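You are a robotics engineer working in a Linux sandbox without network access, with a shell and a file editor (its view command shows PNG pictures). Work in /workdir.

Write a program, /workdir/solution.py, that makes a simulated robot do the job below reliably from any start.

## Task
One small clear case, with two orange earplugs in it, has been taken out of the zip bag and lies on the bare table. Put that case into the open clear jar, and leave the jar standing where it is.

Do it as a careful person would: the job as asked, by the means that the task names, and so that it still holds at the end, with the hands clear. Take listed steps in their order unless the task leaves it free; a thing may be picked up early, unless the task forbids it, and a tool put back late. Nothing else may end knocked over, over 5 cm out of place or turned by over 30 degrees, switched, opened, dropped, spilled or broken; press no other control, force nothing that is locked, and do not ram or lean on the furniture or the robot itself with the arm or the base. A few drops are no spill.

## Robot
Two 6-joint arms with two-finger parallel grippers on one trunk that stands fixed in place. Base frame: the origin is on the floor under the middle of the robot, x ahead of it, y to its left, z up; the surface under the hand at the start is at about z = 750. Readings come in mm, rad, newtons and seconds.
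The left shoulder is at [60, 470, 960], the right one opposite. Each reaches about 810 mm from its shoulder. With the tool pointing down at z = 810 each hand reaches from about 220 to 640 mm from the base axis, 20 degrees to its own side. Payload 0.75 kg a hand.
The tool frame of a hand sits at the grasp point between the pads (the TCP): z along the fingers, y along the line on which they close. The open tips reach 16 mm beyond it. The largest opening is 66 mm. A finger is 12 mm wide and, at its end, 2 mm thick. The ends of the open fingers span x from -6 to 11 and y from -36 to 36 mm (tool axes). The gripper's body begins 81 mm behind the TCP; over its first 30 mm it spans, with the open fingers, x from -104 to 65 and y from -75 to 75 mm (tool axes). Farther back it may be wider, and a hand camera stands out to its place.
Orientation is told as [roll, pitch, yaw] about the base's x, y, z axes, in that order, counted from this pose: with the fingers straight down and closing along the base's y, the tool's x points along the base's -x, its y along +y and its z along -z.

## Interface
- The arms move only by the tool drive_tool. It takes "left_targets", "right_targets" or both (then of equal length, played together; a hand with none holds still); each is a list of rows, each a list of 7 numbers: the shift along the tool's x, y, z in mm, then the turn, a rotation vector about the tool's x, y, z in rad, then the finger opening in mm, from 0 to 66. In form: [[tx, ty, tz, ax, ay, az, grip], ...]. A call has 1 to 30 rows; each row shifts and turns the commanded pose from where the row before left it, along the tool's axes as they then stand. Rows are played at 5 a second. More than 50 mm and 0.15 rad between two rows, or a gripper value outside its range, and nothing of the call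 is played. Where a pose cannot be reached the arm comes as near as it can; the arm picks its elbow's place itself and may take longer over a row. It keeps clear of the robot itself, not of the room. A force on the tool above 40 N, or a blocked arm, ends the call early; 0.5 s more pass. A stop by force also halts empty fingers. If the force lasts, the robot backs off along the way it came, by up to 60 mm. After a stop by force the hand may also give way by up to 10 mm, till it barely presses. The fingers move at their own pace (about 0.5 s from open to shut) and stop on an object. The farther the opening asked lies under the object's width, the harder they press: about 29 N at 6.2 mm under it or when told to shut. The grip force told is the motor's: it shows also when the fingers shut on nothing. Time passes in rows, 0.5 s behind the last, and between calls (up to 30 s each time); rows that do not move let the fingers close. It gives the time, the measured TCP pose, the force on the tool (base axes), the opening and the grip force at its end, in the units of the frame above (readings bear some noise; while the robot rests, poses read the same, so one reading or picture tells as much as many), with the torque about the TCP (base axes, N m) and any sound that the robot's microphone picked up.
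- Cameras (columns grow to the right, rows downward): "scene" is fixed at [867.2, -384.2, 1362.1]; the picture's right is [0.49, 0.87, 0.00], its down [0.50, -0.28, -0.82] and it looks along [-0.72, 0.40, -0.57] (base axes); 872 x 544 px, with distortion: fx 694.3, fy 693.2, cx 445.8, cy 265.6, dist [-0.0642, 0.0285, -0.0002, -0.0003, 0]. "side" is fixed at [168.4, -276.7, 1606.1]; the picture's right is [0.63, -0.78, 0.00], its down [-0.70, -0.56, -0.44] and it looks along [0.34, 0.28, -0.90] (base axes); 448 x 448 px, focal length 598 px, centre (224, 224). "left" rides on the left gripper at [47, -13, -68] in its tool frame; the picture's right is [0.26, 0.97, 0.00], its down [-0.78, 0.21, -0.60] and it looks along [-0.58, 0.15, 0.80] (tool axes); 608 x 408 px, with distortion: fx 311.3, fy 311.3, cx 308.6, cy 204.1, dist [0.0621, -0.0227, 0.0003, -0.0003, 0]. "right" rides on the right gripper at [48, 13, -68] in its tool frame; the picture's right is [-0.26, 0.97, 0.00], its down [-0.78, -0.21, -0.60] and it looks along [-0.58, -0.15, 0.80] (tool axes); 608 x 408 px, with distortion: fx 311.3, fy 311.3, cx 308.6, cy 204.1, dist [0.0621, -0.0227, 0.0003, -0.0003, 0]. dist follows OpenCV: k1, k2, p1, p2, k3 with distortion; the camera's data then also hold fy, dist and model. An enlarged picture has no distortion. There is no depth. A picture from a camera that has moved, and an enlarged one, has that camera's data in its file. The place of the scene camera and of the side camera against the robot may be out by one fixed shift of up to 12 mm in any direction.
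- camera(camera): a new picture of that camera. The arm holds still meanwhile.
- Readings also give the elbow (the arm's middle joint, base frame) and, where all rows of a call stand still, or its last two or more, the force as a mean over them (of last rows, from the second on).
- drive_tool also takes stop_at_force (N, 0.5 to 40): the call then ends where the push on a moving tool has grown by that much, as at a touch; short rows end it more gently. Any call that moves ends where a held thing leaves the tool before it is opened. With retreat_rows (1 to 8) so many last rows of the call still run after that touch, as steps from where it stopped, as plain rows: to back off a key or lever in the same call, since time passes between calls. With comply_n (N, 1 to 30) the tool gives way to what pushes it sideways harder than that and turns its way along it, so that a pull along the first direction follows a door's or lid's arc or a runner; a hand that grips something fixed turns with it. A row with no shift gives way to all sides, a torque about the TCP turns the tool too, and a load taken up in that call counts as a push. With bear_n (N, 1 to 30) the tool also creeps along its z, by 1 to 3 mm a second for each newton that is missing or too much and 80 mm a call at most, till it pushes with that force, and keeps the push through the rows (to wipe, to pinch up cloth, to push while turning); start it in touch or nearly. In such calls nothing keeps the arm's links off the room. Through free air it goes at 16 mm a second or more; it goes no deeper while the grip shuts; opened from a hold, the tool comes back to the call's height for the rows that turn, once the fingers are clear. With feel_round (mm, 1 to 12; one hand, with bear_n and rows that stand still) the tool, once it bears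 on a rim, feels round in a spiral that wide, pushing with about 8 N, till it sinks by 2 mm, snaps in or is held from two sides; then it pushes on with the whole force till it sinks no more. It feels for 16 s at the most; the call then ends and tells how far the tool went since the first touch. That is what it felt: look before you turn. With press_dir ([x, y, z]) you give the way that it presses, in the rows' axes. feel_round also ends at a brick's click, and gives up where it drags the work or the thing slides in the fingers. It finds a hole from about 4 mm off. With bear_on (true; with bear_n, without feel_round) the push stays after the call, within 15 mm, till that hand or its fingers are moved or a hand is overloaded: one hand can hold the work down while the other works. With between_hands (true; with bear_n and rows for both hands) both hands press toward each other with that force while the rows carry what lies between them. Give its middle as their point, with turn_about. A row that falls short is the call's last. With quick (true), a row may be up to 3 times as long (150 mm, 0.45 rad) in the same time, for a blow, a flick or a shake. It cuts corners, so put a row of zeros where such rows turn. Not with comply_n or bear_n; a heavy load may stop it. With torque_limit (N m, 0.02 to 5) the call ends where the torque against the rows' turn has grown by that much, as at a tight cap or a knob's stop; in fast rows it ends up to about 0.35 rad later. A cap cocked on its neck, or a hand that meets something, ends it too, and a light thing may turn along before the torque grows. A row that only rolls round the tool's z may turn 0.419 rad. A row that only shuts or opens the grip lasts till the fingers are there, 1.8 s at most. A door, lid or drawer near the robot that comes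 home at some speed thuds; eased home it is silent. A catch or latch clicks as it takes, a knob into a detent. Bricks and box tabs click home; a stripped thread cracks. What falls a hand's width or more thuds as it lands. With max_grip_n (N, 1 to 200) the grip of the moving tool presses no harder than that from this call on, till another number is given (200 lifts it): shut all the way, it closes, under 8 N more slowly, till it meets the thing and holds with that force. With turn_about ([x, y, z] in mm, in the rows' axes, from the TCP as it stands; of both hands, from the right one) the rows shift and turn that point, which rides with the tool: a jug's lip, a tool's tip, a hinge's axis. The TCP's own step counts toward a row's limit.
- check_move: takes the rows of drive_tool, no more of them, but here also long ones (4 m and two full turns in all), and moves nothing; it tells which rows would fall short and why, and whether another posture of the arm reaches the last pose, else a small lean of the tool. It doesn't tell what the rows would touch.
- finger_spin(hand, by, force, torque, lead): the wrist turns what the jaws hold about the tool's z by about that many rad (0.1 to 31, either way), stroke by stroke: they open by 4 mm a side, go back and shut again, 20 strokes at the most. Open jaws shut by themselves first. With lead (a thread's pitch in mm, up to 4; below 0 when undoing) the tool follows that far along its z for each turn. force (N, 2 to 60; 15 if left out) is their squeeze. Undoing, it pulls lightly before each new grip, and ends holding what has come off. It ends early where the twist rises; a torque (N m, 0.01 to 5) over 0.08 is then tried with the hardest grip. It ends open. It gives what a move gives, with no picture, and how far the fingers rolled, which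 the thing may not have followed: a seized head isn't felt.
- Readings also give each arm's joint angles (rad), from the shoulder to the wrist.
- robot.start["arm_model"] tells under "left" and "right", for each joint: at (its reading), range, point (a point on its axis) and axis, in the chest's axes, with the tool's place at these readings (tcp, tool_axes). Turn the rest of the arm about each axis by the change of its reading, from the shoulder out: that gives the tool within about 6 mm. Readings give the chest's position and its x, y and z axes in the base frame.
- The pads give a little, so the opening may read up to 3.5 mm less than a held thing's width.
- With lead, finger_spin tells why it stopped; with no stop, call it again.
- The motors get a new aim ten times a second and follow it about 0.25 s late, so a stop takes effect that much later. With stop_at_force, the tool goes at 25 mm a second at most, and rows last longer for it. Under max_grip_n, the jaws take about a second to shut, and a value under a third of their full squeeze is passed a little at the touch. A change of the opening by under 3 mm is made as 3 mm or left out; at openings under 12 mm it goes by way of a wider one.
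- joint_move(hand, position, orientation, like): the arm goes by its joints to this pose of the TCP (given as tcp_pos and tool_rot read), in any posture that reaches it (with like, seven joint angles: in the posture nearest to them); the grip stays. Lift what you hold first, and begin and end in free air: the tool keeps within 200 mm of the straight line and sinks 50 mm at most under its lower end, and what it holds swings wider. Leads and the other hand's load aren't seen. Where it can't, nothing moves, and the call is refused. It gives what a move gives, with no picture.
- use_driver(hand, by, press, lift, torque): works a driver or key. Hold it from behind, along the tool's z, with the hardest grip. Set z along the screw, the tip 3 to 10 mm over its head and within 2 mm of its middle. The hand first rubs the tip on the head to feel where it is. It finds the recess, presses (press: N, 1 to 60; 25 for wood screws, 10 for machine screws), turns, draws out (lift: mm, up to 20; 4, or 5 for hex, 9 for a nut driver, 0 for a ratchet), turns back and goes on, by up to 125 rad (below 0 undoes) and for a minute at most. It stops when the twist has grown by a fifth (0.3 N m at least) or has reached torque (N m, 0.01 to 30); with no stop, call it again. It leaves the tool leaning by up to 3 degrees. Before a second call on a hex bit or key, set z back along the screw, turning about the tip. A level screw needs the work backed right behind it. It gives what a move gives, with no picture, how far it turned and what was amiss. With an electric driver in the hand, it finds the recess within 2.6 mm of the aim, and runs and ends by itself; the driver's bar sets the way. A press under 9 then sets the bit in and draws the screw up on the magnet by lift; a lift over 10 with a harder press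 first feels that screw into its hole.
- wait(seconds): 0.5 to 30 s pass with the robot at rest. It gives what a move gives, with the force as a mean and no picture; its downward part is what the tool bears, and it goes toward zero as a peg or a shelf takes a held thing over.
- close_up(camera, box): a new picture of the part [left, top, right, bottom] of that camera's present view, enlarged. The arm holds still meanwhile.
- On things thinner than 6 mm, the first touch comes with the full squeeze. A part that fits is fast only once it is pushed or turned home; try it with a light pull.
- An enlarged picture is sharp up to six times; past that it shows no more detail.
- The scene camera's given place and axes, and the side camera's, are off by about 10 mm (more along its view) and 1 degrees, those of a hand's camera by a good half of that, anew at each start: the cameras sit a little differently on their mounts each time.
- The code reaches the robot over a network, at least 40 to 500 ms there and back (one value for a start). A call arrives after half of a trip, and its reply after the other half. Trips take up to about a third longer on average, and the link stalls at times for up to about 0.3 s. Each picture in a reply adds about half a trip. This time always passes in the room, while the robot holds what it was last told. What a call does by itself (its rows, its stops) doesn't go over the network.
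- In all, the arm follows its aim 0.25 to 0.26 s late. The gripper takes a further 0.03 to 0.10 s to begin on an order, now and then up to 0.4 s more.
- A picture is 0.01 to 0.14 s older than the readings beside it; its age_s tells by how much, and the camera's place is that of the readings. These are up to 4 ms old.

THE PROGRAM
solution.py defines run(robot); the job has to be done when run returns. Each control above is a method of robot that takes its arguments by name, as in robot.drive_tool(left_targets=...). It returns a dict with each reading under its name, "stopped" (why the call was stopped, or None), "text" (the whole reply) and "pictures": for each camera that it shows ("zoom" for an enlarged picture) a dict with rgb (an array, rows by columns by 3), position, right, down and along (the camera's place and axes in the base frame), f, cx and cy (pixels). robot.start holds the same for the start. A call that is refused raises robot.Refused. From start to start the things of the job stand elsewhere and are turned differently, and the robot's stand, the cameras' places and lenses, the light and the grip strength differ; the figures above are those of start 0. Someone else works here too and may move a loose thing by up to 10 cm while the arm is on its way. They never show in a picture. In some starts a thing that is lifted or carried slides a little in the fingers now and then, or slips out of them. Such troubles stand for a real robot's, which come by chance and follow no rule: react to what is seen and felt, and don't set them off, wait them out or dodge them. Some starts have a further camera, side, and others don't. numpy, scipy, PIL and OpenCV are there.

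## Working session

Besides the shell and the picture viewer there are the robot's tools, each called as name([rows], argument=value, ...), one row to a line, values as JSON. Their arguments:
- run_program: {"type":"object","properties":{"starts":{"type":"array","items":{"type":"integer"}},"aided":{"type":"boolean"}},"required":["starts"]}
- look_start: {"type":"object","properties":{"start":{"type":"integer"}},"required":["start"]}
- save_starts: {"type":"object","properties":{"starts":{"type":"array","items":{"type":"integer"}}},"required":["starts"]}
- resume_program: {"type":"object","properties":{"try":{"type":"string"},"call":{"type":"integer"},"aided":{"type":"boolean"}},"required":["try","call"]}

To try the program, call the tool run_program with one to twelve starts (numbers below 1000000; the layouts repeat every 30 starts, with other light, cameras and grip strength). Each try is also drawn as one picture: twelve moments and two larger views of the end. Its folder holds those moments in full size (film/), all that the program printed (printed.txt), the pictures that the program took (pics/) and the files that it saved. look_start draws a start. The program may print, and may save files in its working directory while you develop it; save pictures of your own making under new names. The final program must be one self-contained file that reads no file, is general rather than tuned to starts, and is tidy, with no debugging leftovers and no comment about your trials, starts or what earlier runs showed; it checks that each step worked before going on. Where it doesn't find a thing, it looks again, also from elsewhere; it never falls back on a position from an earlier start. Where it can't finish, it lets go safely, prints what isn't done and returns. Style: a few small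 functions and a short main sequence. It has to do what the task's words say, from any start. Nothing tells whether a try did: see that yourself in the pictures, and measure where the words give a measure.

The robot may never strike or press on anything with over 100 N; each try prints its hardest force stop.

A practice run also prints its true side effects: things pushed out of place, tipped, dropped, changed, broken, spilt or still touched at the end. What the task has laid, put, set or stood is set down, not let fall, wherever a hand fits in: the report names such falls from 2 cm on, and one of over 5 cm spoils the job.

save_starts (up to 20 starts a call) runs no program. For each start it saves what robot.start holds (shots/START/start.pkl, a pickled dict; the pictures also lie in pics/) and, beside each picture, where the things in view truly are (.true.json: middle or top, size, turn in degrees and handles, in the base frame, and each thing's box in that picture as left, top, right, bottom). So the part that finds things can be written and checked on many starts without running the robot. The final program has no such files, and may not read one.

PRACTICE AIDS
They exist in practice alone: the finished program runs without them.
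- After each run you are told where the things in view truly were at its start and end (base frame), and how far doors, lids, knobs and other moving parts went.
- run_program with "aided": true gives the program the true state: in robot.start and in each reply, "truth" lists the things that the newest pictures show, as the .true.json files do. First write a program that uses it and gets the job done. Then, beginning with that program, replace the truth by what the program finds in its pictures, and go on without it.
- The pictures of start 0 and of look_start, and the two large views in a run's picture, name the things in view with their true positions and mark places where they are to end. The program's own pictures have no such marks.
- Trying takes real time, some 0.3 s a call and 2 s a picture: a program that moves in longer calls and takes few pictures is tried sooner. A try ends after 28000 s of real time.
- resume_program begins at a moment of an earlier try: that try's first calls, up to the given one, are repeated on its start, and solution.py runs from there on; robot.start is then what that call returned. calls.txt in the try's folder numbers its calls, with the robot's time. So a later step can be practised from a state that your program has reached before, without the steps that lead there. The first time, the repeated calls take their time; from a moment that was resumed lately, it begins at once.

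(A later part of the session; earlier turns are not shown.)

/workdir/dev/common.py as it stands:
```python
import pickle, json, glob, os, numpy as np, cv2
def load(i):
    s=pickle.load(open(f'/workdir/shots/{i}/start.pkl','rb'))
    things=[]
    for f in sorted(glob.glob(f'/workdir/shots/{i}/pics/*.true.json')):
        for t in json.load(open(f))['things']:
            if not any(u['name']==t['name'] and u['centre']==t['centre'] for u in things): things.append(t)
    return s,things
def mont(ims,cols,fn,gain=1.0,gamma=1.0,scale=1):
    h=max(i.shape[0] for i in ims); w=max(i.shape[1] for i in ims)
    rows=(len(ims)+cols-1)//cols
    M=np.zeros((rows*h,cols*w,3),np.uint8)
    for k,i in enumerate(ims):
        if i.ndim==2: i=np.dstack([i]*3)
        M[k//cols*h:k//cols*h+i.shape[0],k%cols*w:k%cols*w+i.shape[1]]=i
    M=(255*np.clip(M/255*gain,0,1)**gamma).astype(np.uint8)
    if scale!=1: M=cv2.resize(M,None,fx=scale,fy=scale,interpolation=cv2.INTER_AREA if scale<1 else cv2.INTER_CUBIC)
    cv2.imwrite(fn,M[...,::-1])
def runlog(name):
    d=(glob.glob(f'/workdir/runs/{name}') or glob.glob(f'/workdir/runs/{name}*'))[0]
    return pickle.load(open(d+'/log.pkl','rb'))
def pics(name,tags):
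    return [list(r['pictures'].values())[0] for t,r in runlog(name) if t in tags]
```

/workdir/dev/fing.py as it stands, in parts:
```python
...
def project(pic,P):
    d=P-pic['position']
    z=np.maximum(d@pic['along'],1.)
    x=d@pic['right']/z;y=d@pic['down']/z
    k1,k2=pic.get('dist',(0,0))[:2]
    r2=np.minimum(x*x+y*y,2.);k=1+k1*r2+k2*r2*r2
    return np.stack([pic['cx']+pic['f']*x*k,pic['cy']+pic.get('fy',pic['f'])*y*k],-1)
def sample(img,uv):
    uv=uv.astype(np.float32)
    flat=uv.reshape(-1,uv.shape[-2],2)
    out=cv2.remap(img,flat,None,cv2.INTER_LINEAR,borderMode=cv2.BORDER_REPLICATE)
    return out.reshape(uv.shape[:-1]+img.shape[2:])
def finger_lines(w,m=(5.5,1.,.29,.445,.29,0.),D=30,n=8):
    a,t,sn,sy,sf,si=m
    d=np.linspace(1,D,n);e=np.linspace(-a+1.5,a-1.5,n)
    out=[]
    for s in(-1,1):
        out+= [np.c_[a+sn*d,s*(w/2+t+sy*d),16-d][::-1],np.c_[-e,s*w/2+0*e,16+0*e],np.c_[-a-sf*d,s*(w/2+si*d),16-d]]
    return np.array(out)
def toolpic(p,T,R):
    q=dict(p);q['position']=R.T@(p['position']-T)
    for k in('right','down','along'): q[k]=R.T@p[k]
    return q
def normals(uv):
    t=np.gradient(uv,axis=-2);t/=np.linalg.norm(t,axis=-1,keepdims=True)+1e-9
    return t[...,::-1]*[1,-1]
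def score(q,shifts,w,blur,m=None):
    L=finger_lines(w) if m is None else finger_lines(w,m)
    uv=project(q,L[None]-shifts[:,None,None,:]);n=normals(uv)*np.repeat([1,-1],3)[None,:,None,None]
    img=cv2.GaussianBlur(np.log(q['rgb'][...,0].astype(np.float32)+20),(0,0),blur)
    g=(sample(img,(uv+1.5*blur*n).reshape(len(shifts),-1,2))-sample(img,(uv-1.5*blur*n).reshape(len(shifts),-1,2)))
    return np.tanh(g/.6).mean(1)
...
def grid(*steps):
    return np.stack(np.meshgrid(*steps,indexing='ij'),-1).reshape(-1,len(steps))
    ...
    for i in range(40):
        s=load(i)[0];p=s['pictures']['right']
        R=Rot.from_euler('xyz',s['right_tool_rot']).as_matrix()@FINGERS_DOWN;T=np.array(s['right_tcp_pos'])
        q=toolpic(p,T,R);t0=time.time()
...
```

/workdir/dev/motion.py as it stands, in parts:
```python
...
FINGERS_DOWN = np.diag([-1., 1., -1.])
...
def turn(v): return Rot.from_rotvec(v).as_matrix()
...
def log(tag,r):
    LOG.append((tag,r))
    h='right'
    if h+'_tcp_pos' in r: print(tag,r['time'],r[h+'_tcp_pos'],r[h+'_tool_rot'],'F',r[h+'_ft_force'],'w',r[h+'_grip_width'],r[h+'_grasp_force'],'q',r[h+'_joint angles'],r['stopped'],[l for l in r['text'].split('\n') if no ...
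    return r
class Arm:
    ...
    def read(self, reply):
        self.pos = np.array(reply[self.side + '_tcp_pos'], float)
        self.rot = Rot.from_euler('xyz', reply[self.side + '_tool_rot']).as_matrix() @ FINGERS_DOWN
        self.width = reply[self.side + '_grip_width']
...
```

View /workdir/dev/m.png

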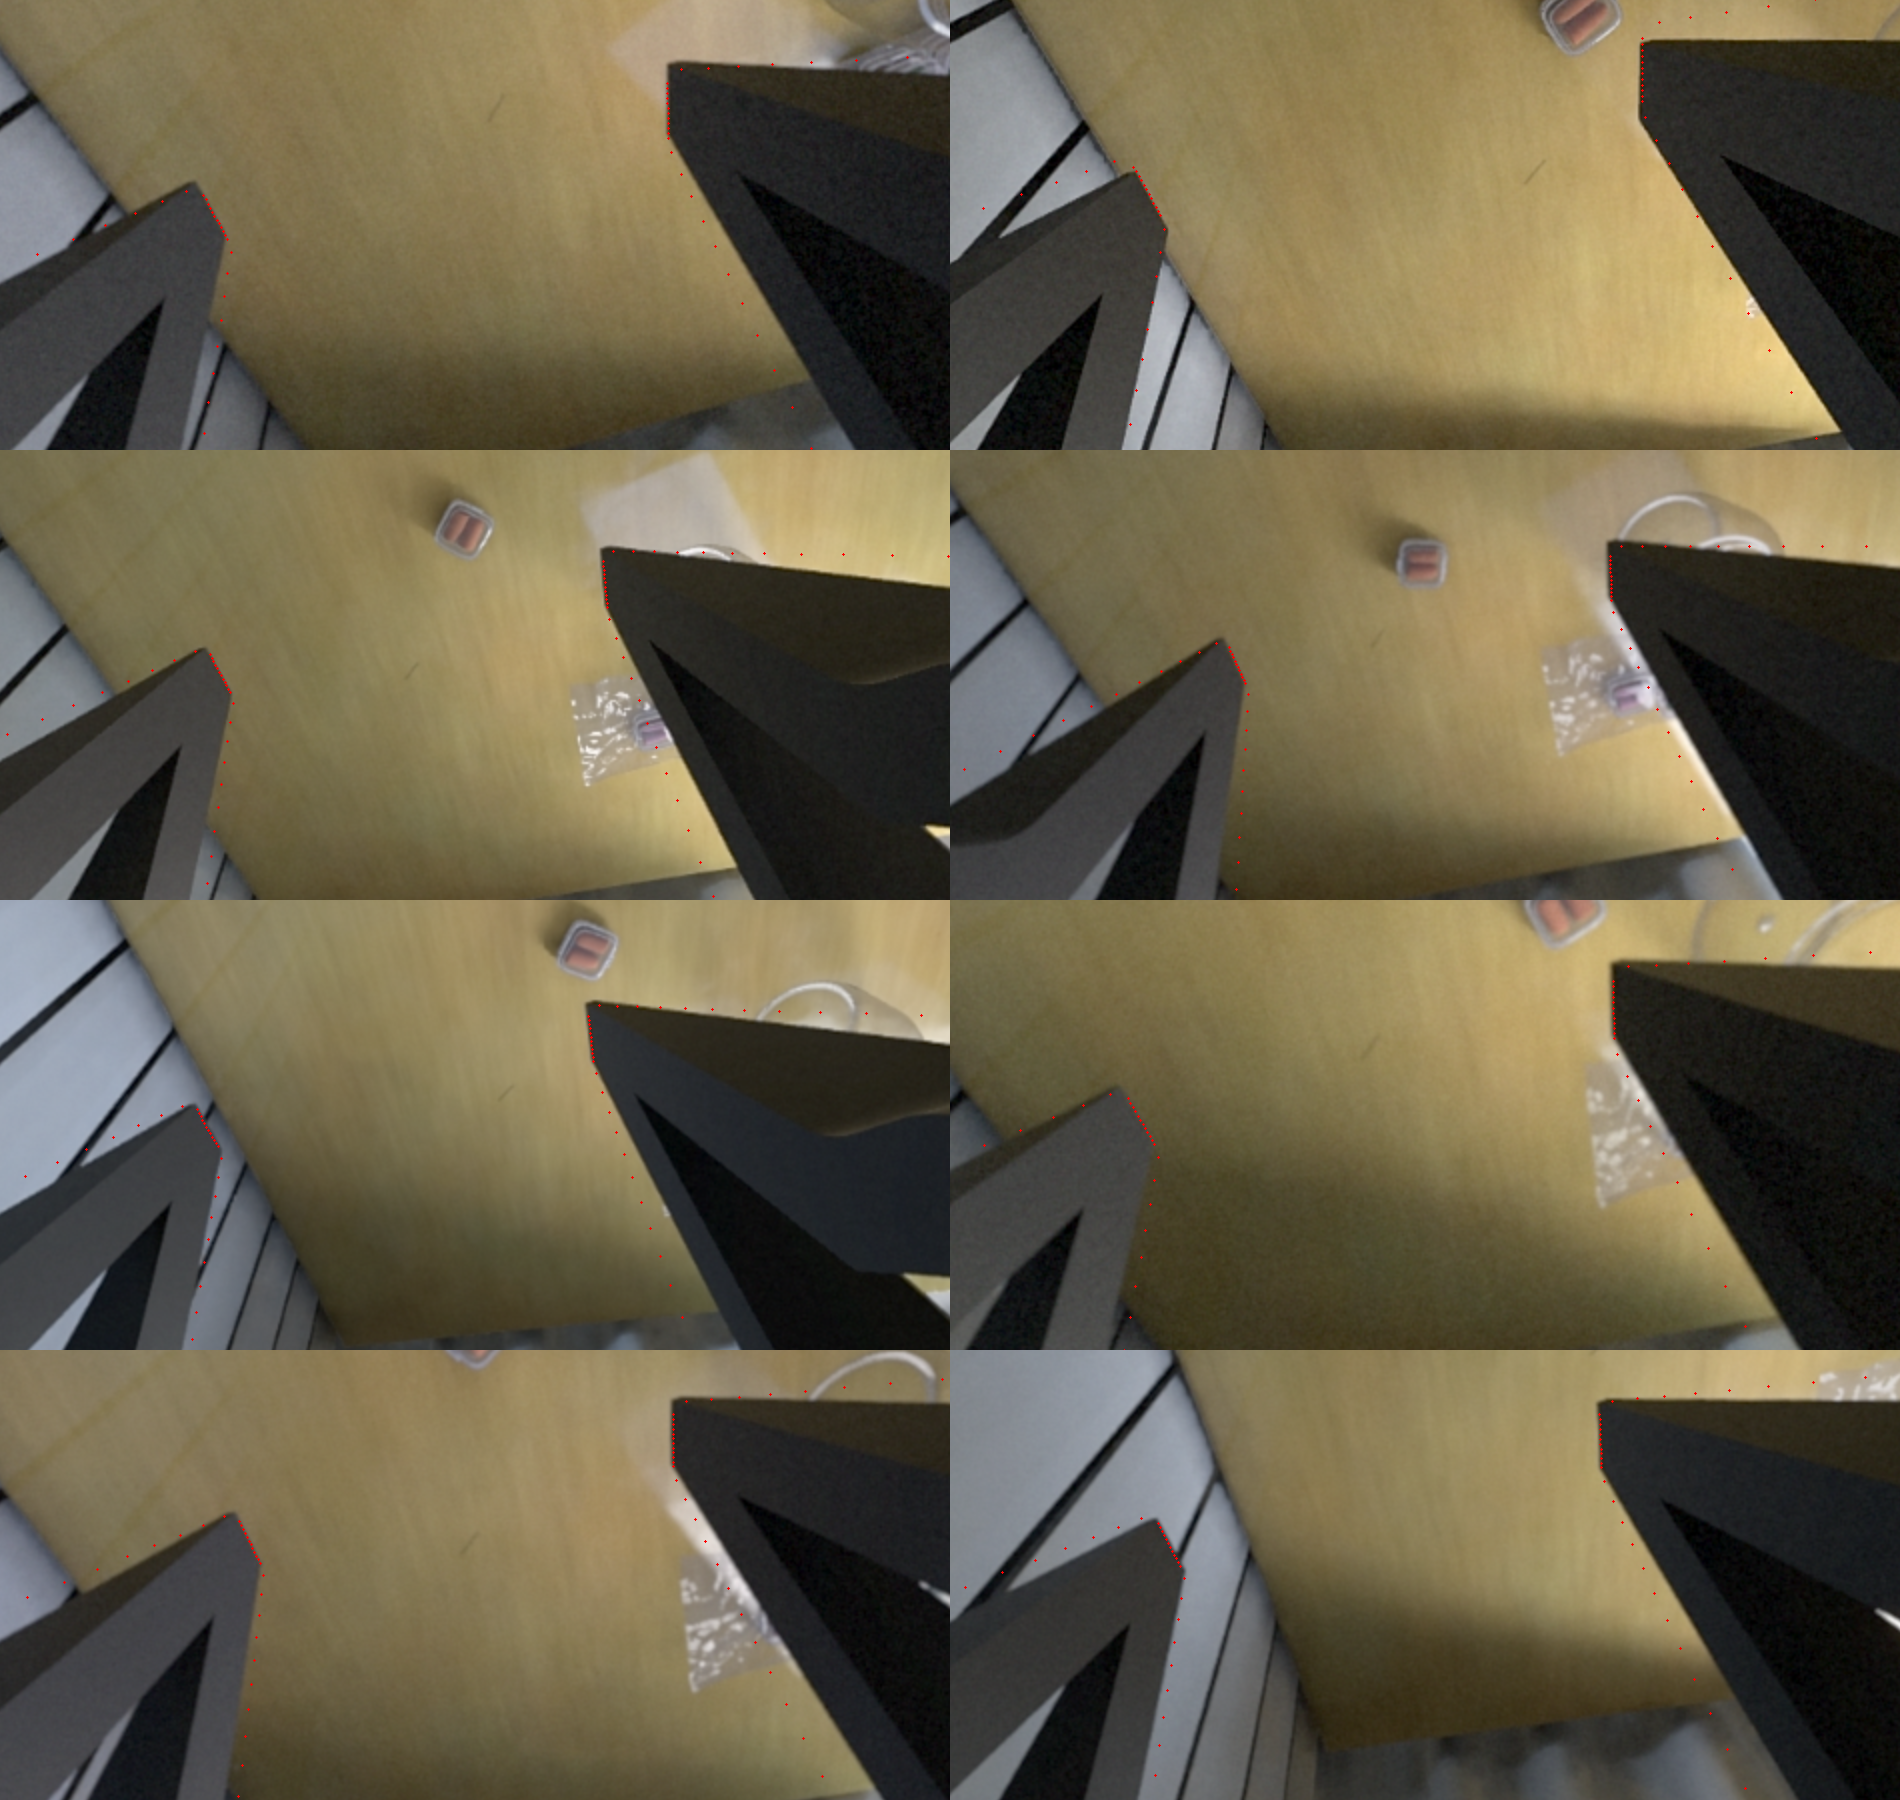

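```bash
cd /workdir/dev; cat > fing2.py <<'E'
from fing import *
from scipy.optimize import minimize
Q=[]
for i in range(40):
    s=load(i)[0];p=s['pictures']['right']
    R=Rot.from_euler('xyz',s['right_tool_rot']).as_matrix()@FINGERS_DOWN;T=np.array(s['right_tcp_pos'])
    Q.append(toolpic(p,T,R))
def calib(q,w,m):
    ax=np.array([q['right'],q['down'],q['along']])
    best=np.zeros(3)
    for span,n,blur in((15,10,4),(3,5,2),(1,4,1),(.3,3,1)):
        g=np.linspace(-span,span,2*n+1)
        c=best+grid(g,g,2*g)@ax
        s=score(q,c,w,blur,m);best=c[s.argmax()]
    return best,s.max()
m=np.array([5.5,1.,.2,.445,.2,0])
for it in range(4):
    B=[calib(q,66.,m) for q in Q]
    print(m.round(3),np.round([b[1] for b in B],2), np.mean([b[0] for b in B],0))
    if it==3:break
    # measured edge offsets, then least squares for model + poses
    obs=[]
    for q,(b,_) in zip(Q,B):
        uv=project(q,finger_lines(66.,m,D=40)-b);n=normals(uv)*np.repeat([1,-1],3)[:,None,None]
        img=cv2.GaussianBlur(q['rgb'][...,0].astype(np.float32)**.5,(0,0),1)
        ts=np.arange(-8,8.1,.25)
        pts=uv.reshape(-1,1,2)+ts[None,:,None]*n.reshape(-1,1,2)
        g=sample(img,pts+n.reshape(-1,1,2))-sample(img,pts-n.reshape(-1,1,2))
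        obs.append((pts[np.arange(len(pts)),g.argmax(1)],n.reshape(-1,2),g.max(1)>1))
    def res(x):
        out=[]
        for k,(q,(pt,n,ok)) in enumerate(zip(Q,obs)):
            b=x[6+6*k:9+6*k];rv=x[9+6*k:12+6*k]
            q2=dict(q);Rr=turn(rv)
            for a in('right','down','along'): q2[a]=Rr@q[a]
            uv=project(q2,finger_lines(66.,x[:6],D=40)-b).reshape(-1,2)
            out.append(((uv-pt)*n).sum(1)*ok);out.append(rv/.01*.5)
        return np.concatenate(out)
    x0=np.r_[m,np.concatenate([np.r_[b[0],0,0,0] for b in B])]
    S=np.zeros((40*51,246));S[:,:6]=1
    for k in range(40): S[51*k:51*k+51,6+6*k:12+6*k]=1
    r=least_squares(res,x0,loss='soft_l1',f_scale=.5,jac_sparsity=S,x_scale='jac');m=r.x[:6]
    X=r.x[6:].reshape(-1,6);print('rms',np.median(abs(r.fun)),np.degrees(X[:,3:]).std(0),np.degrees(X[:,3:]).mean(0),X[:,:3].mean(0),X[:,:3].std(0))
ims=[]
for q,(b,_) in zip(Q,B):
    im=cv2.resize((255*(q['rgb']/255)**.7).astype(np.uint8),None,fx=2,fy=2)
    for u in project(q,finger_lines(66.,m,D=45,n=12)-b).reshape(-1,2): cv2.circle(im,(int(u[0]*2+1),int(u[1]*2+1)),1,(255,0,0),-1)
    ims.append(im[150:600,200:1150])
o=np.argsort([b[1] for b in B])
print(o[:6]);mont([ims[k] for k in o[:6]],2,'m.png')
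E
python3 fing2.py
```

```text
[5.5   1.    0.2   0.445 0.2   0.   ] [0.68 0.76 0.66 0.7  0.5  0.39 0.62 0.66 0.76 0.73 0.75 0.65 0.58 0.6
 0.76 0.71 0.66 0.76 0.67 0.65 0.6  0.66 0.54 0.48 0.66 0.47 0.71 0.7
 0.69 0.73 0.69 0.58 0.64 0.71 0.72 0.71 0.73 0.45 0.68 0.67] [-3.99255188 -0.02956818  0.64322031]
rms 0.1541955319312695 [0.35899043 0.39083474 0.3753228 ] [-0.0640774  -0.02697344  0.09801386] [-4.06674917  0.11143847 -0.04697473] [5.33815215 4.15215139 8.11688643]
[4.906 1.574 0.203 0.436 0.348 0.086] [0.79 0.88 0.77 0.79 0.59 0.51 0.74 0.75 0.84 0.86 0.87 0.75 0.68 0.69
 0.87 0.82 0.76 0.86 0.81 0.81 0.7  0.75 0.53 0.6  0.77 0.57 0.82 0.81
 0.8  0.85 0.81 0.69 0.74 0.86 0.83 0.8  0.82 0.58 0.8  0.77] [-4.11556581  0.08009441  0.15182589]
rms 0.14990307131649086 [0.41049622 0.37409042 0.31644993] [ 0.00241648 -0.04014266  0.07548903] [-3.89081876  0.22228553 -0.00758794] [5.36351516 3.99856986 8.10613998]
[4.804 2.412 0.203 0.436 0.382 0.107] [0.78 0.89 0.78 0.79 0.61 0.53 0.74 0.77 0.84 0.86 0.86 0.75 0.68 0.66
 0.87 0.81 0.77 0.86 0.84 0.79 0.71 0.74 0.52 0.62 0.77 0.59 0.82 0.81
 0.83 0.84 0.79 0.7  0.75 0.85 0.84 0.82 0.83 0.59 0.77 0.8 ] [-3.93301063  0.12843198  0.10534576]
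rms 0.15637551611817846 [0.43317295 0.39285029 0.32974765] [-0.03855821 -0.01669079  0.02609568] [-3.91487973  0.11461125 -0.06348073] [5.39557277 3.99094018 8.0093636 ]
[4.81  2.33  0.2   0.445 0.384 0.108] [0.78 0.89 0.79 0.79 0.61 0.54 0.74 0.77 0.84 0.86 0.86 0.75 0.68 0.65
 0.87 0.81 0.77 0.86 0.84 0.78 0.72 0.73 0.52 0.62 0.77 0.59 0.82 0.81
 0.83 0.84 0.79 0.7  0.75 0.85 0.84 0.82 0.83 0.59 0.77 0.8 ] [-3.97143338  0.1350764   0.11324104]
[22  5 25 37  4 23]
```

View /workdir/dev/m.png

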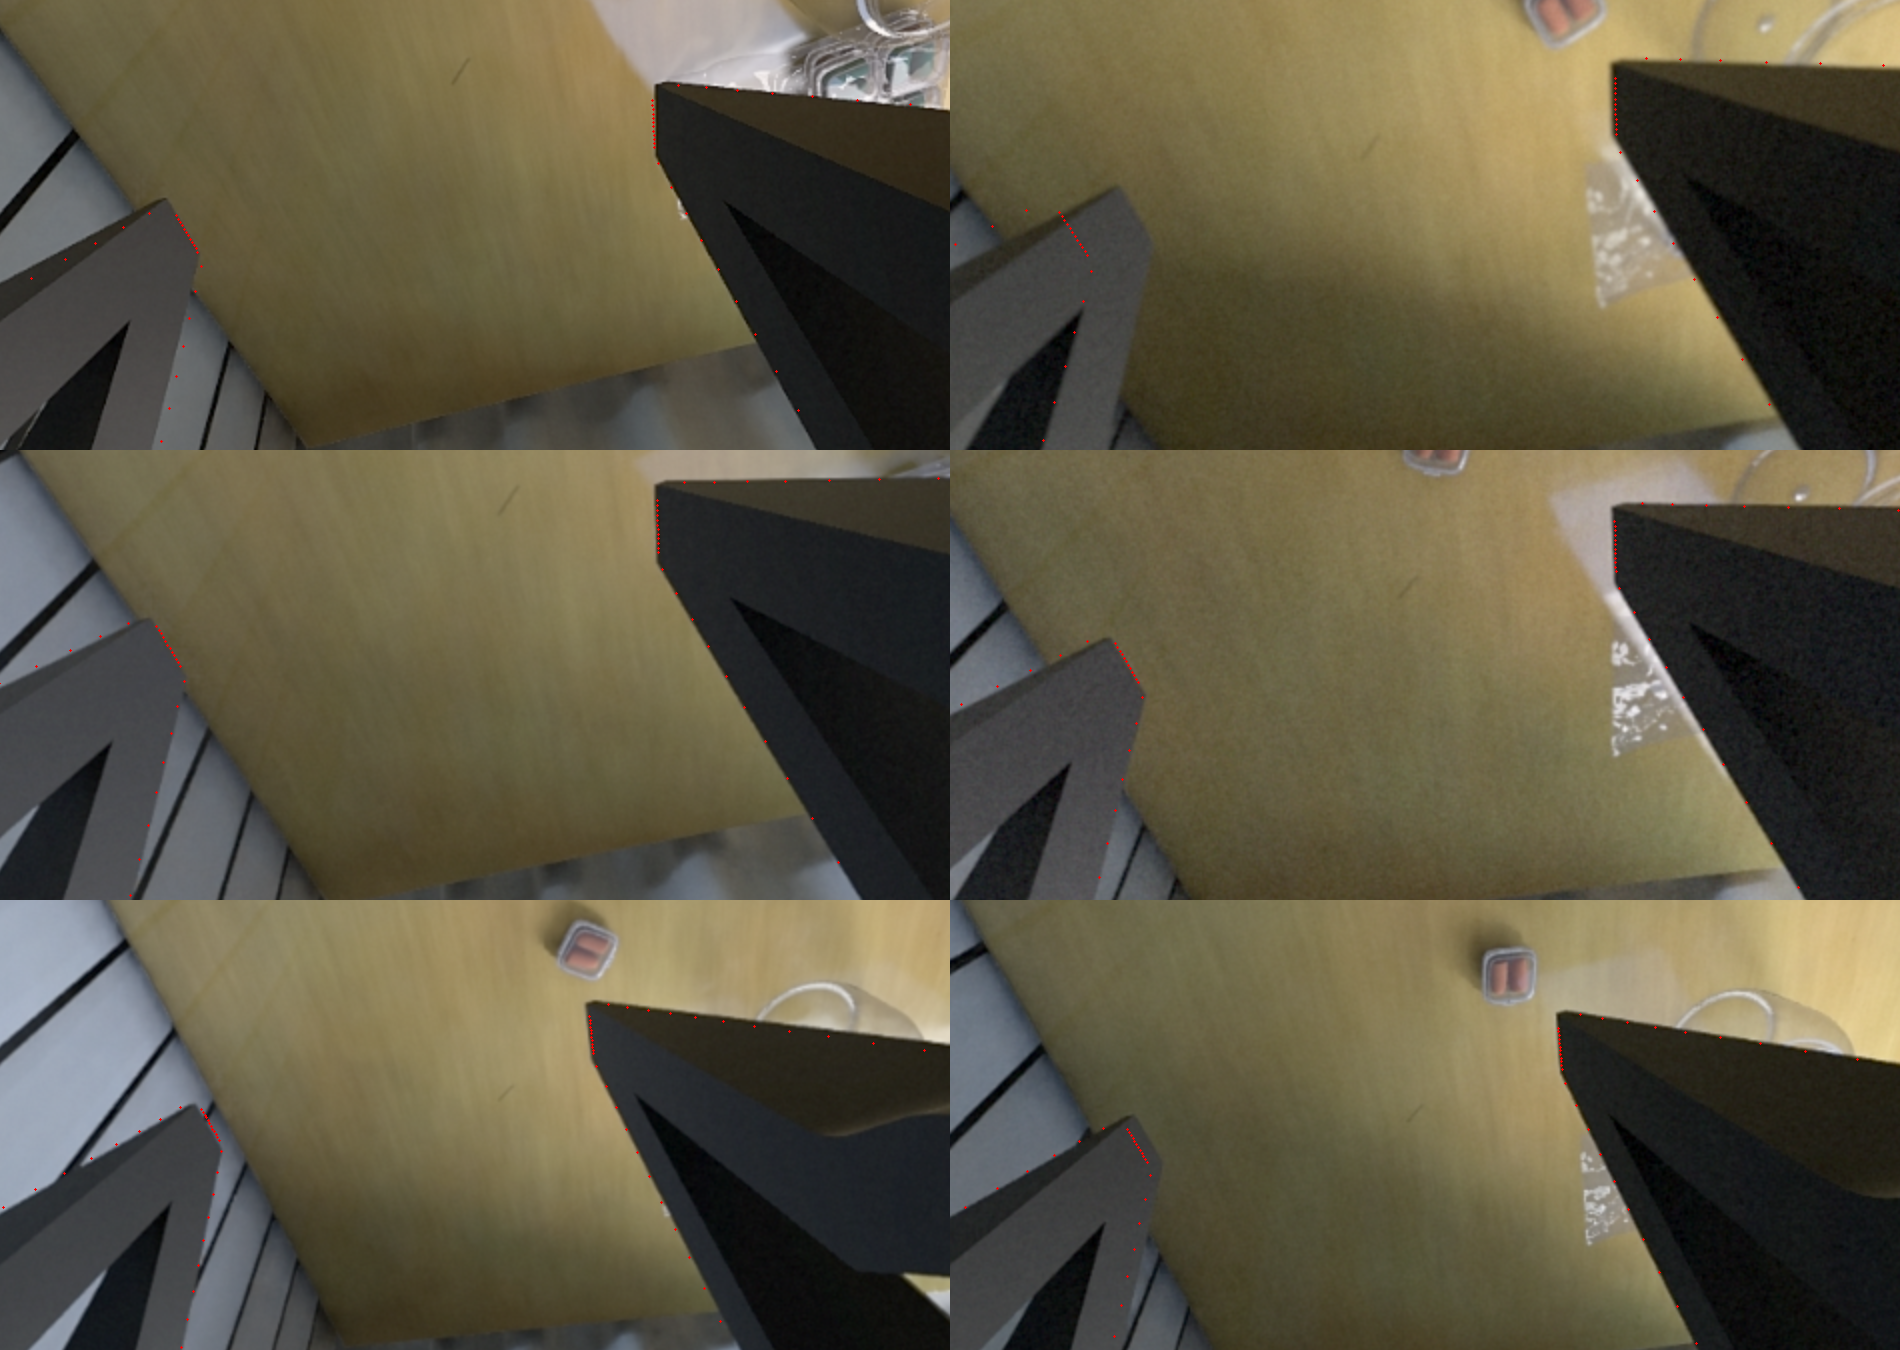

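```bash
cd /workdir/dev; python3 - <<'E'
import re
s=open('fing.py').read()
s=s.replace("img=cv2.GaussianBlur(np.log(q['rgb'][...,0].astype(np.float32)+20),(0,0),blur)","img=cv2.GaussianBlur(np.log(q['rgb'].astype(np.float32)+20)@np.float32([1,0,-.6]),(0,0),blur)").replace("g/.6","g/.3")
open('fing.py','w').write(s)
s=open('fing2.py').read()
s=s.replace("m=np.array([5.5,1.,.2,.445,.2,0])","m=np.array([5.,2.,.2,.445,.22,0])").replace("        return np.concatenate(out)","        return np.concatenate(out+[[1000*x[5],1000*(x[3]-.445),100*(x[1]-2)]])").replace("40*51,246","40*51+3,246")
open('fing2.py','w').write(s)
E
python3 fing2.py
cat > t3.py <<'E'
from fing import *
ims=[]
for run in (9,19,24,29,15,1):
    for t,r in runlog(f'007_start{run}'):
        if t in('c0','c1','c2','c3'):
            p=r['pictures']['right'];ims.append(p['rgb'][:240,190:470])
mont(ims,8,'m2.png',gamma=.8,scale=.85)
E
python3 t3.py
```

```text
[5.    2.    0.2   0.445 0.22  0.   ] [0.7  0.78 0.72 0.76 0.64 0.59 0.73 0.63 0.81 0.76 0.78 0.71 0.67 0.57
 0.77 0.73 0.76 0.8  0.72 0.6  0.65 0.68 0.56 0.61 0.73 0.54 0.72 0.75
 0.69 0.78 0.72 0.43 0.68 0.75 0.75 0.71 0.78 0.53 0.69 0.69] [-3.94447472 -0.18913142  0.14910893]
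rms 0.15917937335742338 [0.34417372 0.37100642 0.35386485] [-0.25794914 -0.0431882  -0.10404649] [-3.7090782  -0.4899186  -0.56877761] [5.20668893 3.99910439 7.68380513]
[4.86  2.    0.2   0.445 0.336 0.08 ] [0.77 0.84 0.78 0.82 0.71 0.67 0.8  0.69 0.85 0.84 0.86 0.76 0.76 0.6
 0.85 0.78 0.82 0.88 0.82 0.7  0.7  0.73 0.56 0.68 0.82 0.6  0.8  0.81
 0.76 0.86 0.78 0.52 0.74 0.84 0.82 0.78 0.84 0.62 0.76 0.74] [-4.02884059 -0.01239611  0.13462619]
rms 0.15223863783967836 [0.40289896 0.35614161 0.45691957] [-0.18991865 -0.06217116 -0.02998087] [-3.81661029 -0.25670703 -0.18945697] [5.19366411 4.02429556 7.82904384]
[4.882 2.    0.2   0.445 0.357 0.095] [0.77 0.84 0.79 0.82 0.72 0.67 0.81 0.7  0.85 0.85 0.86 0.77 0.76 0.6
 0.86 0.79 0.82 0.88 0.82 0.7  0.7  0.72 0.55 0.68 0.83 0.6  0.8  0.82
 0.77 0.86 0.79 0.53 0.74 0.84 0.82 0.79 0.84 0.62 0.76 0.75] [-3.94102599  0.02381517  0.04573271]
rms 0.15196207875629653 [0.41760782 0.36551385 0.45677231] [-0.23956635 -0.06363626 -0.05740371] [-3.81382301 -0.36054322 -0.2117756 ] [5.20628031 4.00673674 7.84169739]
[4.874 2.    0.2   0.445 0.356 0.094] [0.77 0.84 0.79 0.82 0.72 0.67 0.81 0.69 0.85 0.85 0.86 0.76 0.76 0.61
 0.86 0.79 0.82 0.88 0.82 0.7  0.7  0.72 0.55 0.68 0.83 0.6  0.8  0.82
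 0.77 0.86 0.79 0.53 0.74 0.84 0.82 0.79 0.84 0.62 0.76 0.75] [-3.95454512  0.02024858  0.04779075]
[31 22 25 13 37  5]
```

View /workdir/dev/m2.png

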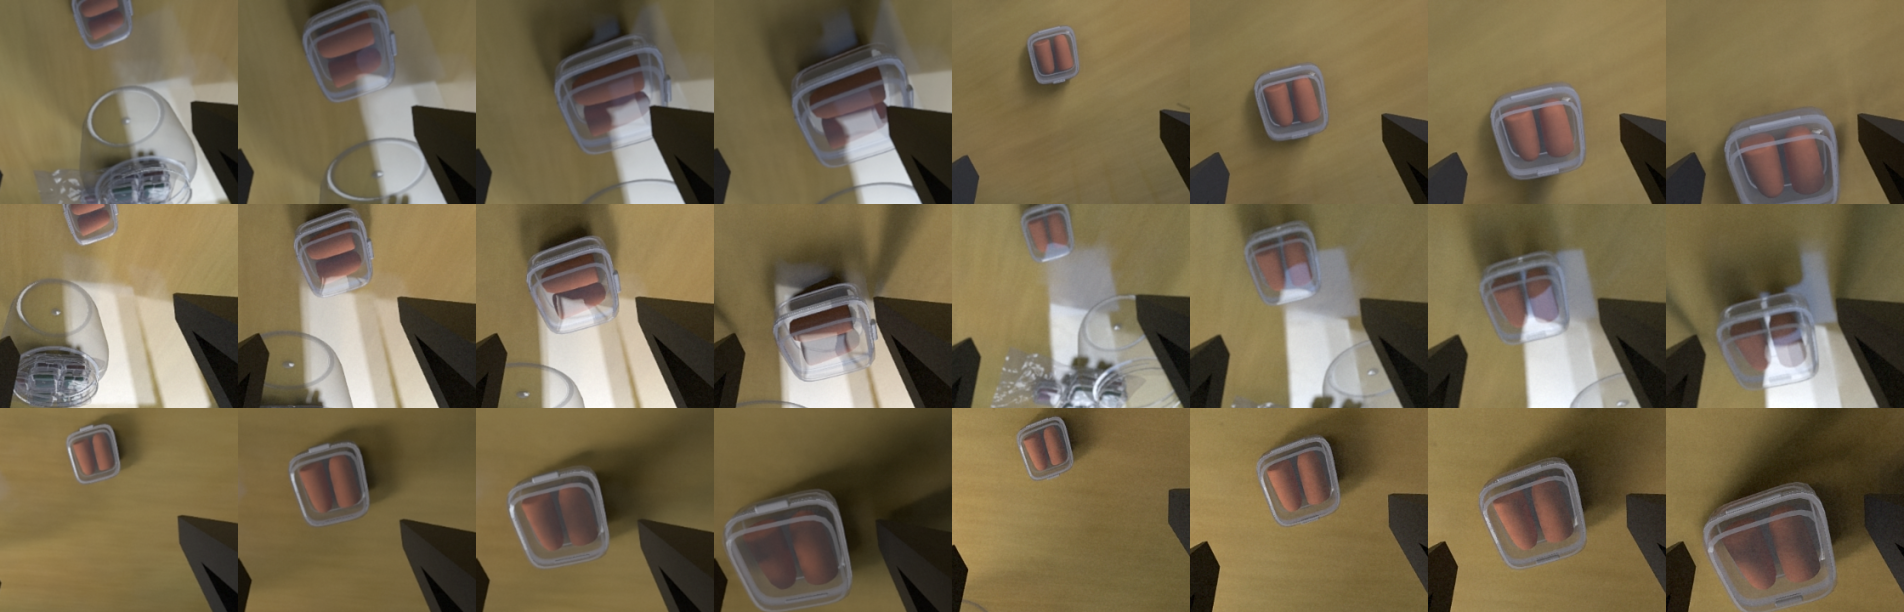

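```bash
cd /workdir/dev; cat > vis.py <<'E'
import cv2
import numpy as np
from scipy.ndimage import map_coordinates, maximum_filter
TABLE=750.
UP=np.array([0.,0.,1.])

def project(view, points):
    d = points - view['position']
    depth = np.maximum(d @ view['along'], 1.)
    x, y = d @ view['right'] / depth, d @ view['down'] / depth
    k1, k2 = view.get('dist', (0, 0))[:2]
    r2 = np.minimum(x * x + y * y, 2.)
    k = 1 + k1 * r2 + k2 * r2 * r2
    return np.stack([view['cx'] + view['f'] * x * k, view['cy'] + view.get('fy', view['f']) * y * k], -1)

def sample(image, uv):
    return map_coordinates(image, [uv[..., 1], uv[..., 0]], order=1, cval=np.nan)

def tint(view, weights, blur):
    image = np.log(view['rgb'].astype(np.float32) + 12) @ np.float32(weights)
    image = cv2.GaussianBlur(image, (0, 0), blur)
    return np.where(view['hidden'], np.nan, image) if 'hidden' in view else image
GREY=(-.5,-.5,1); ORANGE=(1,-1,0); NOT_FINGER=(1,0,-.6)

def normals(uv):
    t = np.gradient(uv, axis=-2)
    return t[..., ::-1] * [-1, 1] / (np.linalg.norm(t, axis=-1, keepdims=True) + 1e-9)

def grid(*axes):
    return np.stack(np.meshgrid(*axes, indexing='ij'), -1).reshape(-1, len(axes))

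def climb(score, best, spans, rounds=4, n=2):
    """rows of spans = search directions"""
    steps = grid(*[np.linspace(-1, 1, 2*n+1)] * len(spans)) @ spans
    for k in range(rounds):
        tries = best + steps / 2 ** k
        scores = score(tries)
        best = tries[scores.argmax()]
    return best, scores.max()

def finger_edges(width, length=30):
    d, e = np.linspace(1, length, 8), np.linspace(3.5, -3.5, 8)
    edges = []
    for s in (-1, 1):
        lines = [np.c_[4.9 + .2 * d, s * (width / 2 + 2 + .445 * d), 16 - d][::-1],
                 np.c_[e, s * width / 2 + 0 * e, 16 + 0 * e],
                 np.c_[-4.9 - .356 * d, s * (width / 2 + .094 * d), 16 - d]]
        edges += [line[::s] for line in lines]
    return np.array(edges)

def fit_mount(view, pos, rot, width):
    edges = finger_edges(width) @ rot.T + pos
    axes = np.array([view['right'], view['down'], 2 * view['along']])
    shift = np.zeros(3)
    for span, n, blur in ((15, 10, 4), (2, 2, 1.5)):
        image = tint(view, NOT_FINGER, blur)
        def score(shifts):
            uv = project(view, edges - shifts[:, None, None])
            out = 1.5 * blur * normals(uv)
            return np.nan_to_num(np.tanh((sample(image, uv + out) - sample(image, uv - out)) / .3)).mean((1, 2))
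        shift, quality = climb(score, shift, span * axes, 1 if n>2 else 4, n)
    return rot.T @ shift, quality

def square(half, corner=7., count=48):
    a = np.arange(count) * 2 * np.pi / count
    p = 1/ (abs(np.cos(a))**5+abs(np.sin(a))**5)**.2
    return half * p * np.exp(1j * a)

RINGS=((15.5, -8), (17.5, 2), (15.5, 10))
def place(poses, flat, height):
    xy = (poses[:, 0] + 1j * poses[:, 1])[:, None] + np.exp(1j * poses[:, 3:4]) * flat
    return np.stack([xy.real, xy.imag, poses[:, 2:3] + height + 0 * xy.real], -1)

def case_outline(view, poses):
    rings = np.stack([project(view, place(poses, square(half), z)) for half, z in RINGS])
    out = normals(rings[1])
    outermost = (rings * out).sum(-1).argmax(0)
    return np.take_along_axis(rings, outermost[None, ..., None], 0)[0], out

def case_score(view, grey, orange, scale, poses, parts=False):
    uv, out = case_outline(view, poses)
    step = sample(grey, uv - max(1,.9 * scale) * out) - sample(grey, uv + max(1.5,1.2 * scale) * out)
    edge = np.nan_to_num(np.tanh(step / .25)).mean(1)
    along=np.array([-8,-4,0,4,8.])
    plugs = sample(orange, project(view, place(poses, np.r_[along+6.5j,along-6.5j], 0)))
    gap = sample(orange, project(view, place(poses, along+0j, 0)))
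    around = np.nanmedian(sample(orange, uv + 3*scale*out)) 
    red = np.nan_to_num(np.tanh((plugs-around) / .25)).mean(1)
    if parts: return edge,red
    return edge*.7+red*.3

def find_case(view, near, radius, dz=0):
    xy = near[:2] + grid(*[np.arange(-radius, radius+1, 4.)] * 2)
    spots = np.c_[xy, np.full(len(xy), near[2])]
    scale = view['f'] / ((near - view['position']) @ view['along'])
    n=int(np.sqrt(len(xy)))
    grey, orange = tint(view, GREY, max(.7, .4 * scale)), tint(view, ORANGE, max(.7, .8 * scale))
    top = sample(tint(view, ORANGE, 2 * scale), project(view, spots)).reshape(n,n)
    seen=np.isfinite(top)
    if not seen.any(): return None,0
    top = np.where(seen, top, np.nanmedian(top))
    blob = cv2.GaussianBlur(top,(0,0),2)-cv2.medianBlur(top.astype(np.float32),5)*0-cv2.GaussianBlur(top,(0,0),6)
    peaks = np.flatnonzero((blob == maximum_filter(blob, 7)) & (blob > .02))
    results=[]
    for k in peaks[np.argsort(-blob.flat[peaks])][:6]:
        ray = (spots[k] - view['position']); ray/=-ray[2]
        score = lambda poses: case_score(view, grey, orange, scale, poses)
        tries = np.r_[spots[k], 0] + grid(*[np.arange(-6,7,2.)]*2, [0], np.arange(12)*np.pi/12)
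        tries = (tries[:,None]+np.outer(np.linspace(-dz,dz,7 if dz else 1),np.r_[ray,0])).reshape(-1,4)
        pose = tries[score(tries).argmax()]
        results.append(climb(score, pose, np.array([[2,0,0,0],[0,2,0,0],[0,0,0,.15]]+([np.r_[ray*dz/3,0]] if dz else [])))+(blob.flat[k],))
    return sorted(results,key=lambda r:-r[1])
E
cat > t4.py <<'E'
from common import *
from vis import *
import time,warnings;warnings.simplefilter('ignore')
for i in range(40):
    s,t=load(i)
    C=min([x for x in t if x['name']=='earplug case'],key=lambda x:x['centre'][0]+1000*(x['centre'][1]>200))
    line=f'{i:2d}'
    for cam in('scene','side','right','left'):
        t0=time.time()
        r=find_case(s['pictures'][cam],np.array([480,-50,758.]),400)
        if not r or r[0] is None: line+=' | none'+' '*30;continue
        p,sc,b=r[0]
        e=p[:2]-C['centre'][:2]
        line+=f' | {e[0]:5.0f} {e[1]:5.0f} y{(np.degrees(p[3])-C["yaw"])%180-90:4.0f} s{sc:5.2f} b{b:4.2f} 2nd{r[1][1] if len(r)>1 else 0:5.2f}'
    print(line,round(time.time()-t0,2))
E
python3 t4.py
```

```text
 0 |    -6     6 y -86 s 0.77 b0.11 2nd 0.18 |     9    10 y   1 s 0.76 b0.11 2nd 0.20 |    -2   -22 y   7 s 0.61 b0.12 2nd 0.10 |   228   120 y  28 s 0.20 b0.05 2nd 0.15 0.11
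 1 |     9    22 y -89 s 0.62 b0.10 2nd 0.18 |    -8    10 y  -0 s 0.84 b0.11 2nd 0.20 |    -4    -4 y   3 s 0.74 b0.11 2nd 0.13 |   218   138 y  64 s 0.39 b0.09 2nd 0.19 0.1
 2 |   -16   -17 y  89 s 0.76 b0.10 2nd 0.04 |    -8    -9 y   1 s 0.76 b0.11 2nd 0.43 |     0    -6 y   2 s 0.81 b0.11 2nd 0.34 |     3    22 y   2 s 0.73 b0.10 2nd 0.33 0.1
 3 |   -23    10 y   1 s 0.81 b0.12 2nd 0.39 |    10    -4 y  -2 s 0.81 b0.12 2nd 0.42 |    10     8 y   4 s 0.80 b0.11 2nd 0.16 |   262   601 y  85 s 0.14 b0.07 2nd 0.12 0.1
 4 |   -12   -12 y   0 s 0.83 b0.10 2nd 0.08 |     2    -4 y  -1 s 0.74 b0.11 2nd 0.37 |   -14    16 y  -1 s 0.80 b0.10 2nd 0.04 |   268   122 y  38 s 0.28 b0.04 2nd 0.10 0.11
 5 |    -9    14 y   1 s 0.86 b0.12 2nd 0.44 |    -2   -11 y  -0 s 0.84 b0.12 2nd 0.41 |    -2    -8 y   2 s 0.73 b0.12 2nd 0.11 |    37   -16 y -82 s 0.55 b0.13 2nd 0.16 0.1
 6 |   -16     7 y  89 s 0.77 b0.10 2nd 0.27 |    10   -12 y   2 s 0.82 b0.10 2nd 0.34 |    -0    -1 y   2 s 0.76 b0.11 2nd 0.08 |    -2   -11 y   1 s 0.59 b0.13 2nd 0.32 0.11
 7 |     4     1 y   2 s 0.84 b0.11 2nd 0.35 |    -0    12 y   2 s 0.79 b0.11 2nd 0.16 |   401    45 y -52 s 0.11 b0.08 2nd 0.06 |   -14   -11 y  -2 s 0.79 b0.12 2nd 0.32 0.1
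 8 |     7   -12 y   1 s 0.79 b0.09 2nd 0.33 |     6    -4 y  -0 s 0.80 b0.12 2nd 0.39 |   -14    17 y   2 s 0.81 b0.10 2nd 0.35 |   -10    11 y  85 s 0.75 b0.10 2nd 0.10 0.1
 9 |   -17   -27 y   1 s 0.71 b0.12 2nd 0.42 |     1    -3 y   2 s 0.69 b0.10 2nd 0.34 |    33     4 y   2 s 0.55 b0.10 2nd 0.34 |    19    14 y  -0 s 0.78 b0.09 2nd 0.18 0.1
10 |    -1    -2 y   1 s 0.81 b0.07 2nd 0.37 |     7    -8 y   0 s 0.81 b0.09 2nd 0.22 |     9   -12 y   1 s 0.81 b0.10 2nd 0.28 |     3   -22 y  85 s 0.47 b0.13 2nd 0.14 0.11
11 |     7    11 y  -1 s 0.77 b0.11 2nd 0.08 |   -13     4 y   1 s 0.82 b0.10 2nd 0.42 |   419     4 y  81 s 0.10 b0.05 2nd 0.05 |     1    -2 y   3 s 0.65 b0.13 2nd 0.15 0.1
12 |   -11    14 y   3 s 0.74 b0.09 2nd 0.08 |     6    -2 y  -0 s 0.80 b0.12 2nd 0.42 |     6   -17 y   0 s 0.81 b0.09 2nd 0.33 |     2   -38 y   1 s 0.64 b0.14 2nd 0.12 0.11
13 |     7    -1 y   0 s 0.82 b0.12 2nd 0.03 |     7    -5 y  -0 s 0.77 b0.12 2nd 0.44 |   439   -50 y  -9 s 0.13 b0.07 2nd 0.06 |    -0     6 y -62 s 0.25 b0.06 2nd 0.11 0.1
14 |    13     0 y   1 s 0.79 b0.12 2nd 0.09 |    -3     6 y  -1 s 0.83 b0.11 2nd 0.43 |     7    -7 y   1 s 0.76 b0.10 2nd 0.17 |    12     2 y   1 s 0.77 b0.12 2nd 0.25 0.11
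15 |    11    -6 y  -1 s 0.83 b0.11 2nd 0.04 |     2     8 y   1 s 0.81 b0.11 2nd 0.46 |   -10   -17 y  -0 s 0.77 b0.11 2nd 0.34 |    -6    -3 y  -3 s 0.80 b0.10 2nd 0.12 0.11
16 |    -6     2 y   5 s 0.74 b0.11 2nd 0.07 |   -10     3 y  -1 s 0.81 b0.10 2nd 0.40 |   441  -293 y  21 s 0.10 b0.05 2nd 0.07 |    10   -20 y  -3 s 0.64 b0.14 2nd 0.36 0.09
17 |   -24    13 y  -1 s 0.84 b0.11 2nd 0.18 |    15    10 y   2 s 0.82 b0.11 2nd 0.39 |    20   -22 y   1 s 0.80 b0.11 2nd 0.31 |     8   -15 y   2 s 0.67 b0.13 2nd 0.15 0.1
18 |    -5   -25 y -88 s 0.76 b0.11 2nd 0.37 |    -6    -6 y   1 s 0.80 b0.11 2nd 0.41 |   -10   -19 y  -2 s 0.80 b0.10 2nd 0.40 |   228   550 y -38 s 0.21 b0.07 2nd 0.13 0.09
19 |     6    13 y   0 s 0.83 b0.11 2nd 0.10 |     4    -9 y   0 s 0.87 b0.12 2nd 0.44 |     1     9 y   0 s 0.58 b0.10 2nd 0.04 |   340   535 y -82 s 0.10 b0.04 2nd 0.09 0.1
20 |   -22   -10 y -88 s 0.80 b0.11 2nd 0.36 |    -9   -10 y  -0 s 0.77 b0.12 2nd 0.21 |   338   221 y -31 s 0.14 b0.05 2nd 0.10 |   304   528 y  78 s 0.13 b0.11 2nd 0.12 0.11
21 |     2    10 y   2 s 0.82 b0.13 2nd 0.11 |     9   -14 y   1 s 0.78 b0.10 2nd 0.42 |   -12    -1 y   4 s 0.80 b0.12 2nd 0.14 |   174    82 y  45 s 0.25 b0.07 2nd 0.16 0.1
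22 |    -6     7 y  -2 s 0.69 b0.07 2nd 0.11 |     7     2 y  -0 s 0.80 b0.12 2nd 0.40 |   -20   -19 y   2 s 0.73 b0.13 2nd 0.07 |   -31   -16 y  -3 s 0.72 b0.12 2nd 0.30 0.1
23 |   -11   -28 y   2 s 0.75 b0.08 2nd 0.01 |    -7    -2 y   0 s 0.83 b0.11 2nd 0.40 |    19   -19 y  -2 s 0.77 b0.11 2nd 0.18 |   -12    10 y  -4 s 0.82 b0.10 2nd 0.13 0.1
24 |   -38    24 y   2 s 0.60 b0.08 2nd 0.08 |     4    10 y   1 s 0.81 b0.11 2nd 0.39 |   433  -211 y -31 s 0.07 b0.04 2nd 0.07 |     1    20 y  -2 s 0.84 b0.10 2nd 0.10 0.1
25 |    -4    22 y   1 s 0.82 b0.10 2nd 0.37 |    -6     3 y   1 s 0.81 b0.12 2nd 0.40 |   391   -21 y  54 s 0.04 b0.04 2nd 0.04 |   -14     8 y  -0 s 0.76 b0.11 2nd 0.17 0.09
26 |    -2    -8 y  -1 s 0.79 b0.10 2nd 0.18 |    -1     4 y  -0 s 0.82 b0.13 2nd 0.47 |    19     4 y  -2 s 0.59 b0.10 2nd 0.06 |   -17    -1 y   3 s 0.72 b0.11 2nd 0.12 0.1
27 |    22    20 y  -2 s 0.81 b0.09 2nd 0.06 |   -11     1 y   1 s 0.85 b0.08 2nd 0.35 |   -19     7 y   1 s 0.75 b0.12 2nd 0.13 |   338   672 y -50 s 0.27 b0.25 2nd 0.13 0.11
28 |    -6    12 y  -1 s 0.80 b0.11 2nd 0.12 |    19    -2 y   0 s 0.78 b0.11 2nd 0.44 |   -20   -27 y  -2 s 0.82 b0.10 2nd 0.32 |    22     3 y   1 s 0.71 b0.10 2nd 0.18 0.11
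29 |    -2     4 y   2 s 0.82 b0.10 2nd 0.05 |     6    -7 y   1 s 0.80 b0.11 2nd 0.45 |    -8    11 y  -1 s 0.76 b0.09 2nd 0.28 |   217   464 y -37 s 0.18 b0.05 2nd 0.07 0.11
30 |   -10    -2 y -90 s 0.76 b0.10 2nd 0.10 |    -7   -16 y   1 s 0.78 b0.11 2nd 0.39 |    16   -15 y   7 s 0.70 b0.09 2nd 0.03 |   216   548 y -63 s 0.19 b0.05 2nd 0.07 0.1
31 |    -3     6 y   1 s 0.82 b0.11 2nd 0.06 |     3     3 y   1 s 0.82 b0.11 2nd 0.40 |     0   -17 y  -1 s 0.66 b0.14 2nd 0.11 |   217   140 y -18 s 0.34 b0.08 2nd 0.18 0.09
32 |    -8   -22 y   1 s 0.78 b0.12 2nd 0.43 |    18    -8 y   1 s 0.78 b0.11 2nd 0.37 |     1    -1 y   0 s 0.79 b0.12 2nd 0.15 |     4    22 y  -0 s 0.73 b0.11 2nd 0.34 0.1
33 |     1    -9 y   1 s 0.84 b0.11 2nd 0.43 |     7    12 y   1 s 0.80 b0.12 2nd 0.40 |   -10    -1 y   2 s 0.76 b0.10 2nd 0.14 |   223   127 y  21 s 0.33 b0.07 2nd 0.10 0.1
34 |   -16    -6 y  -0 s 0.72 b0.12 2nd 0.17 |     4    -6 y   0 s 0.84 b0.11 2nd 0.46 |   -18    18 y  -5 s 0.78 b0.11 2nd 0.06 |    10    15 y  -3 s 0.48 b0.10 2nd 0.16 0.1
35 |    -6    15 y  -1 s 0.81 b0.12 2nd 0.13 |     2   -10 y  -1 s 0.82 b0.11 2nd 0.41 |     6   -13 y  -0 s 0.72 b0.11 2nd 0.13 |   100   507 y  86 s 0.09 b0.06 2nd 0.08 0.09
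36 |    10    -1 y  85 s 0.80 b0.10 2nd 0.41 |     1     5 y  -1 s 0.82 b0.08 2nd 0.18 |     9    -6 y   2 s 0.82 b0.10 2nd 0.12 |   300   600 y -32 s 0.12 b0.14 2nd 0.11 0.09
37 |    15     2 y   5 s 0.74 b0.11 2nd 0.07 |    21     8 y   2 s 0.80 b0.11 2nd 0.33 |    -6    -6 y  -1 s 0.62 b0.12 2nd 0.09 |   -16   -22 y  -5 s 0.37 b0.07 2nd 0.29 0.09
38 |   -17   -12 y  -1 s 0.82 b0.10 2nd 0.42 |     3    22 y   1 s 0.78 b0.15 2nd 0.47 |   -11    23 y   1 s 0.77 b0.11 2nd 0.08 |   167   124 y  15 s 0.27 b0.05 2nd 0.24 0.09
39 |   -14   -14 y  -2 s 0.67 b0.07 2nd 0.03 |    -3    -7 y   0 s 0.80 b0.10 2nd 0.44 |    25    -2 y -88 s 0.47 b0.07 2nd 0.34 |     5    24 y   2 s 0.77 b0.10 2nd 0.12 0.09
```

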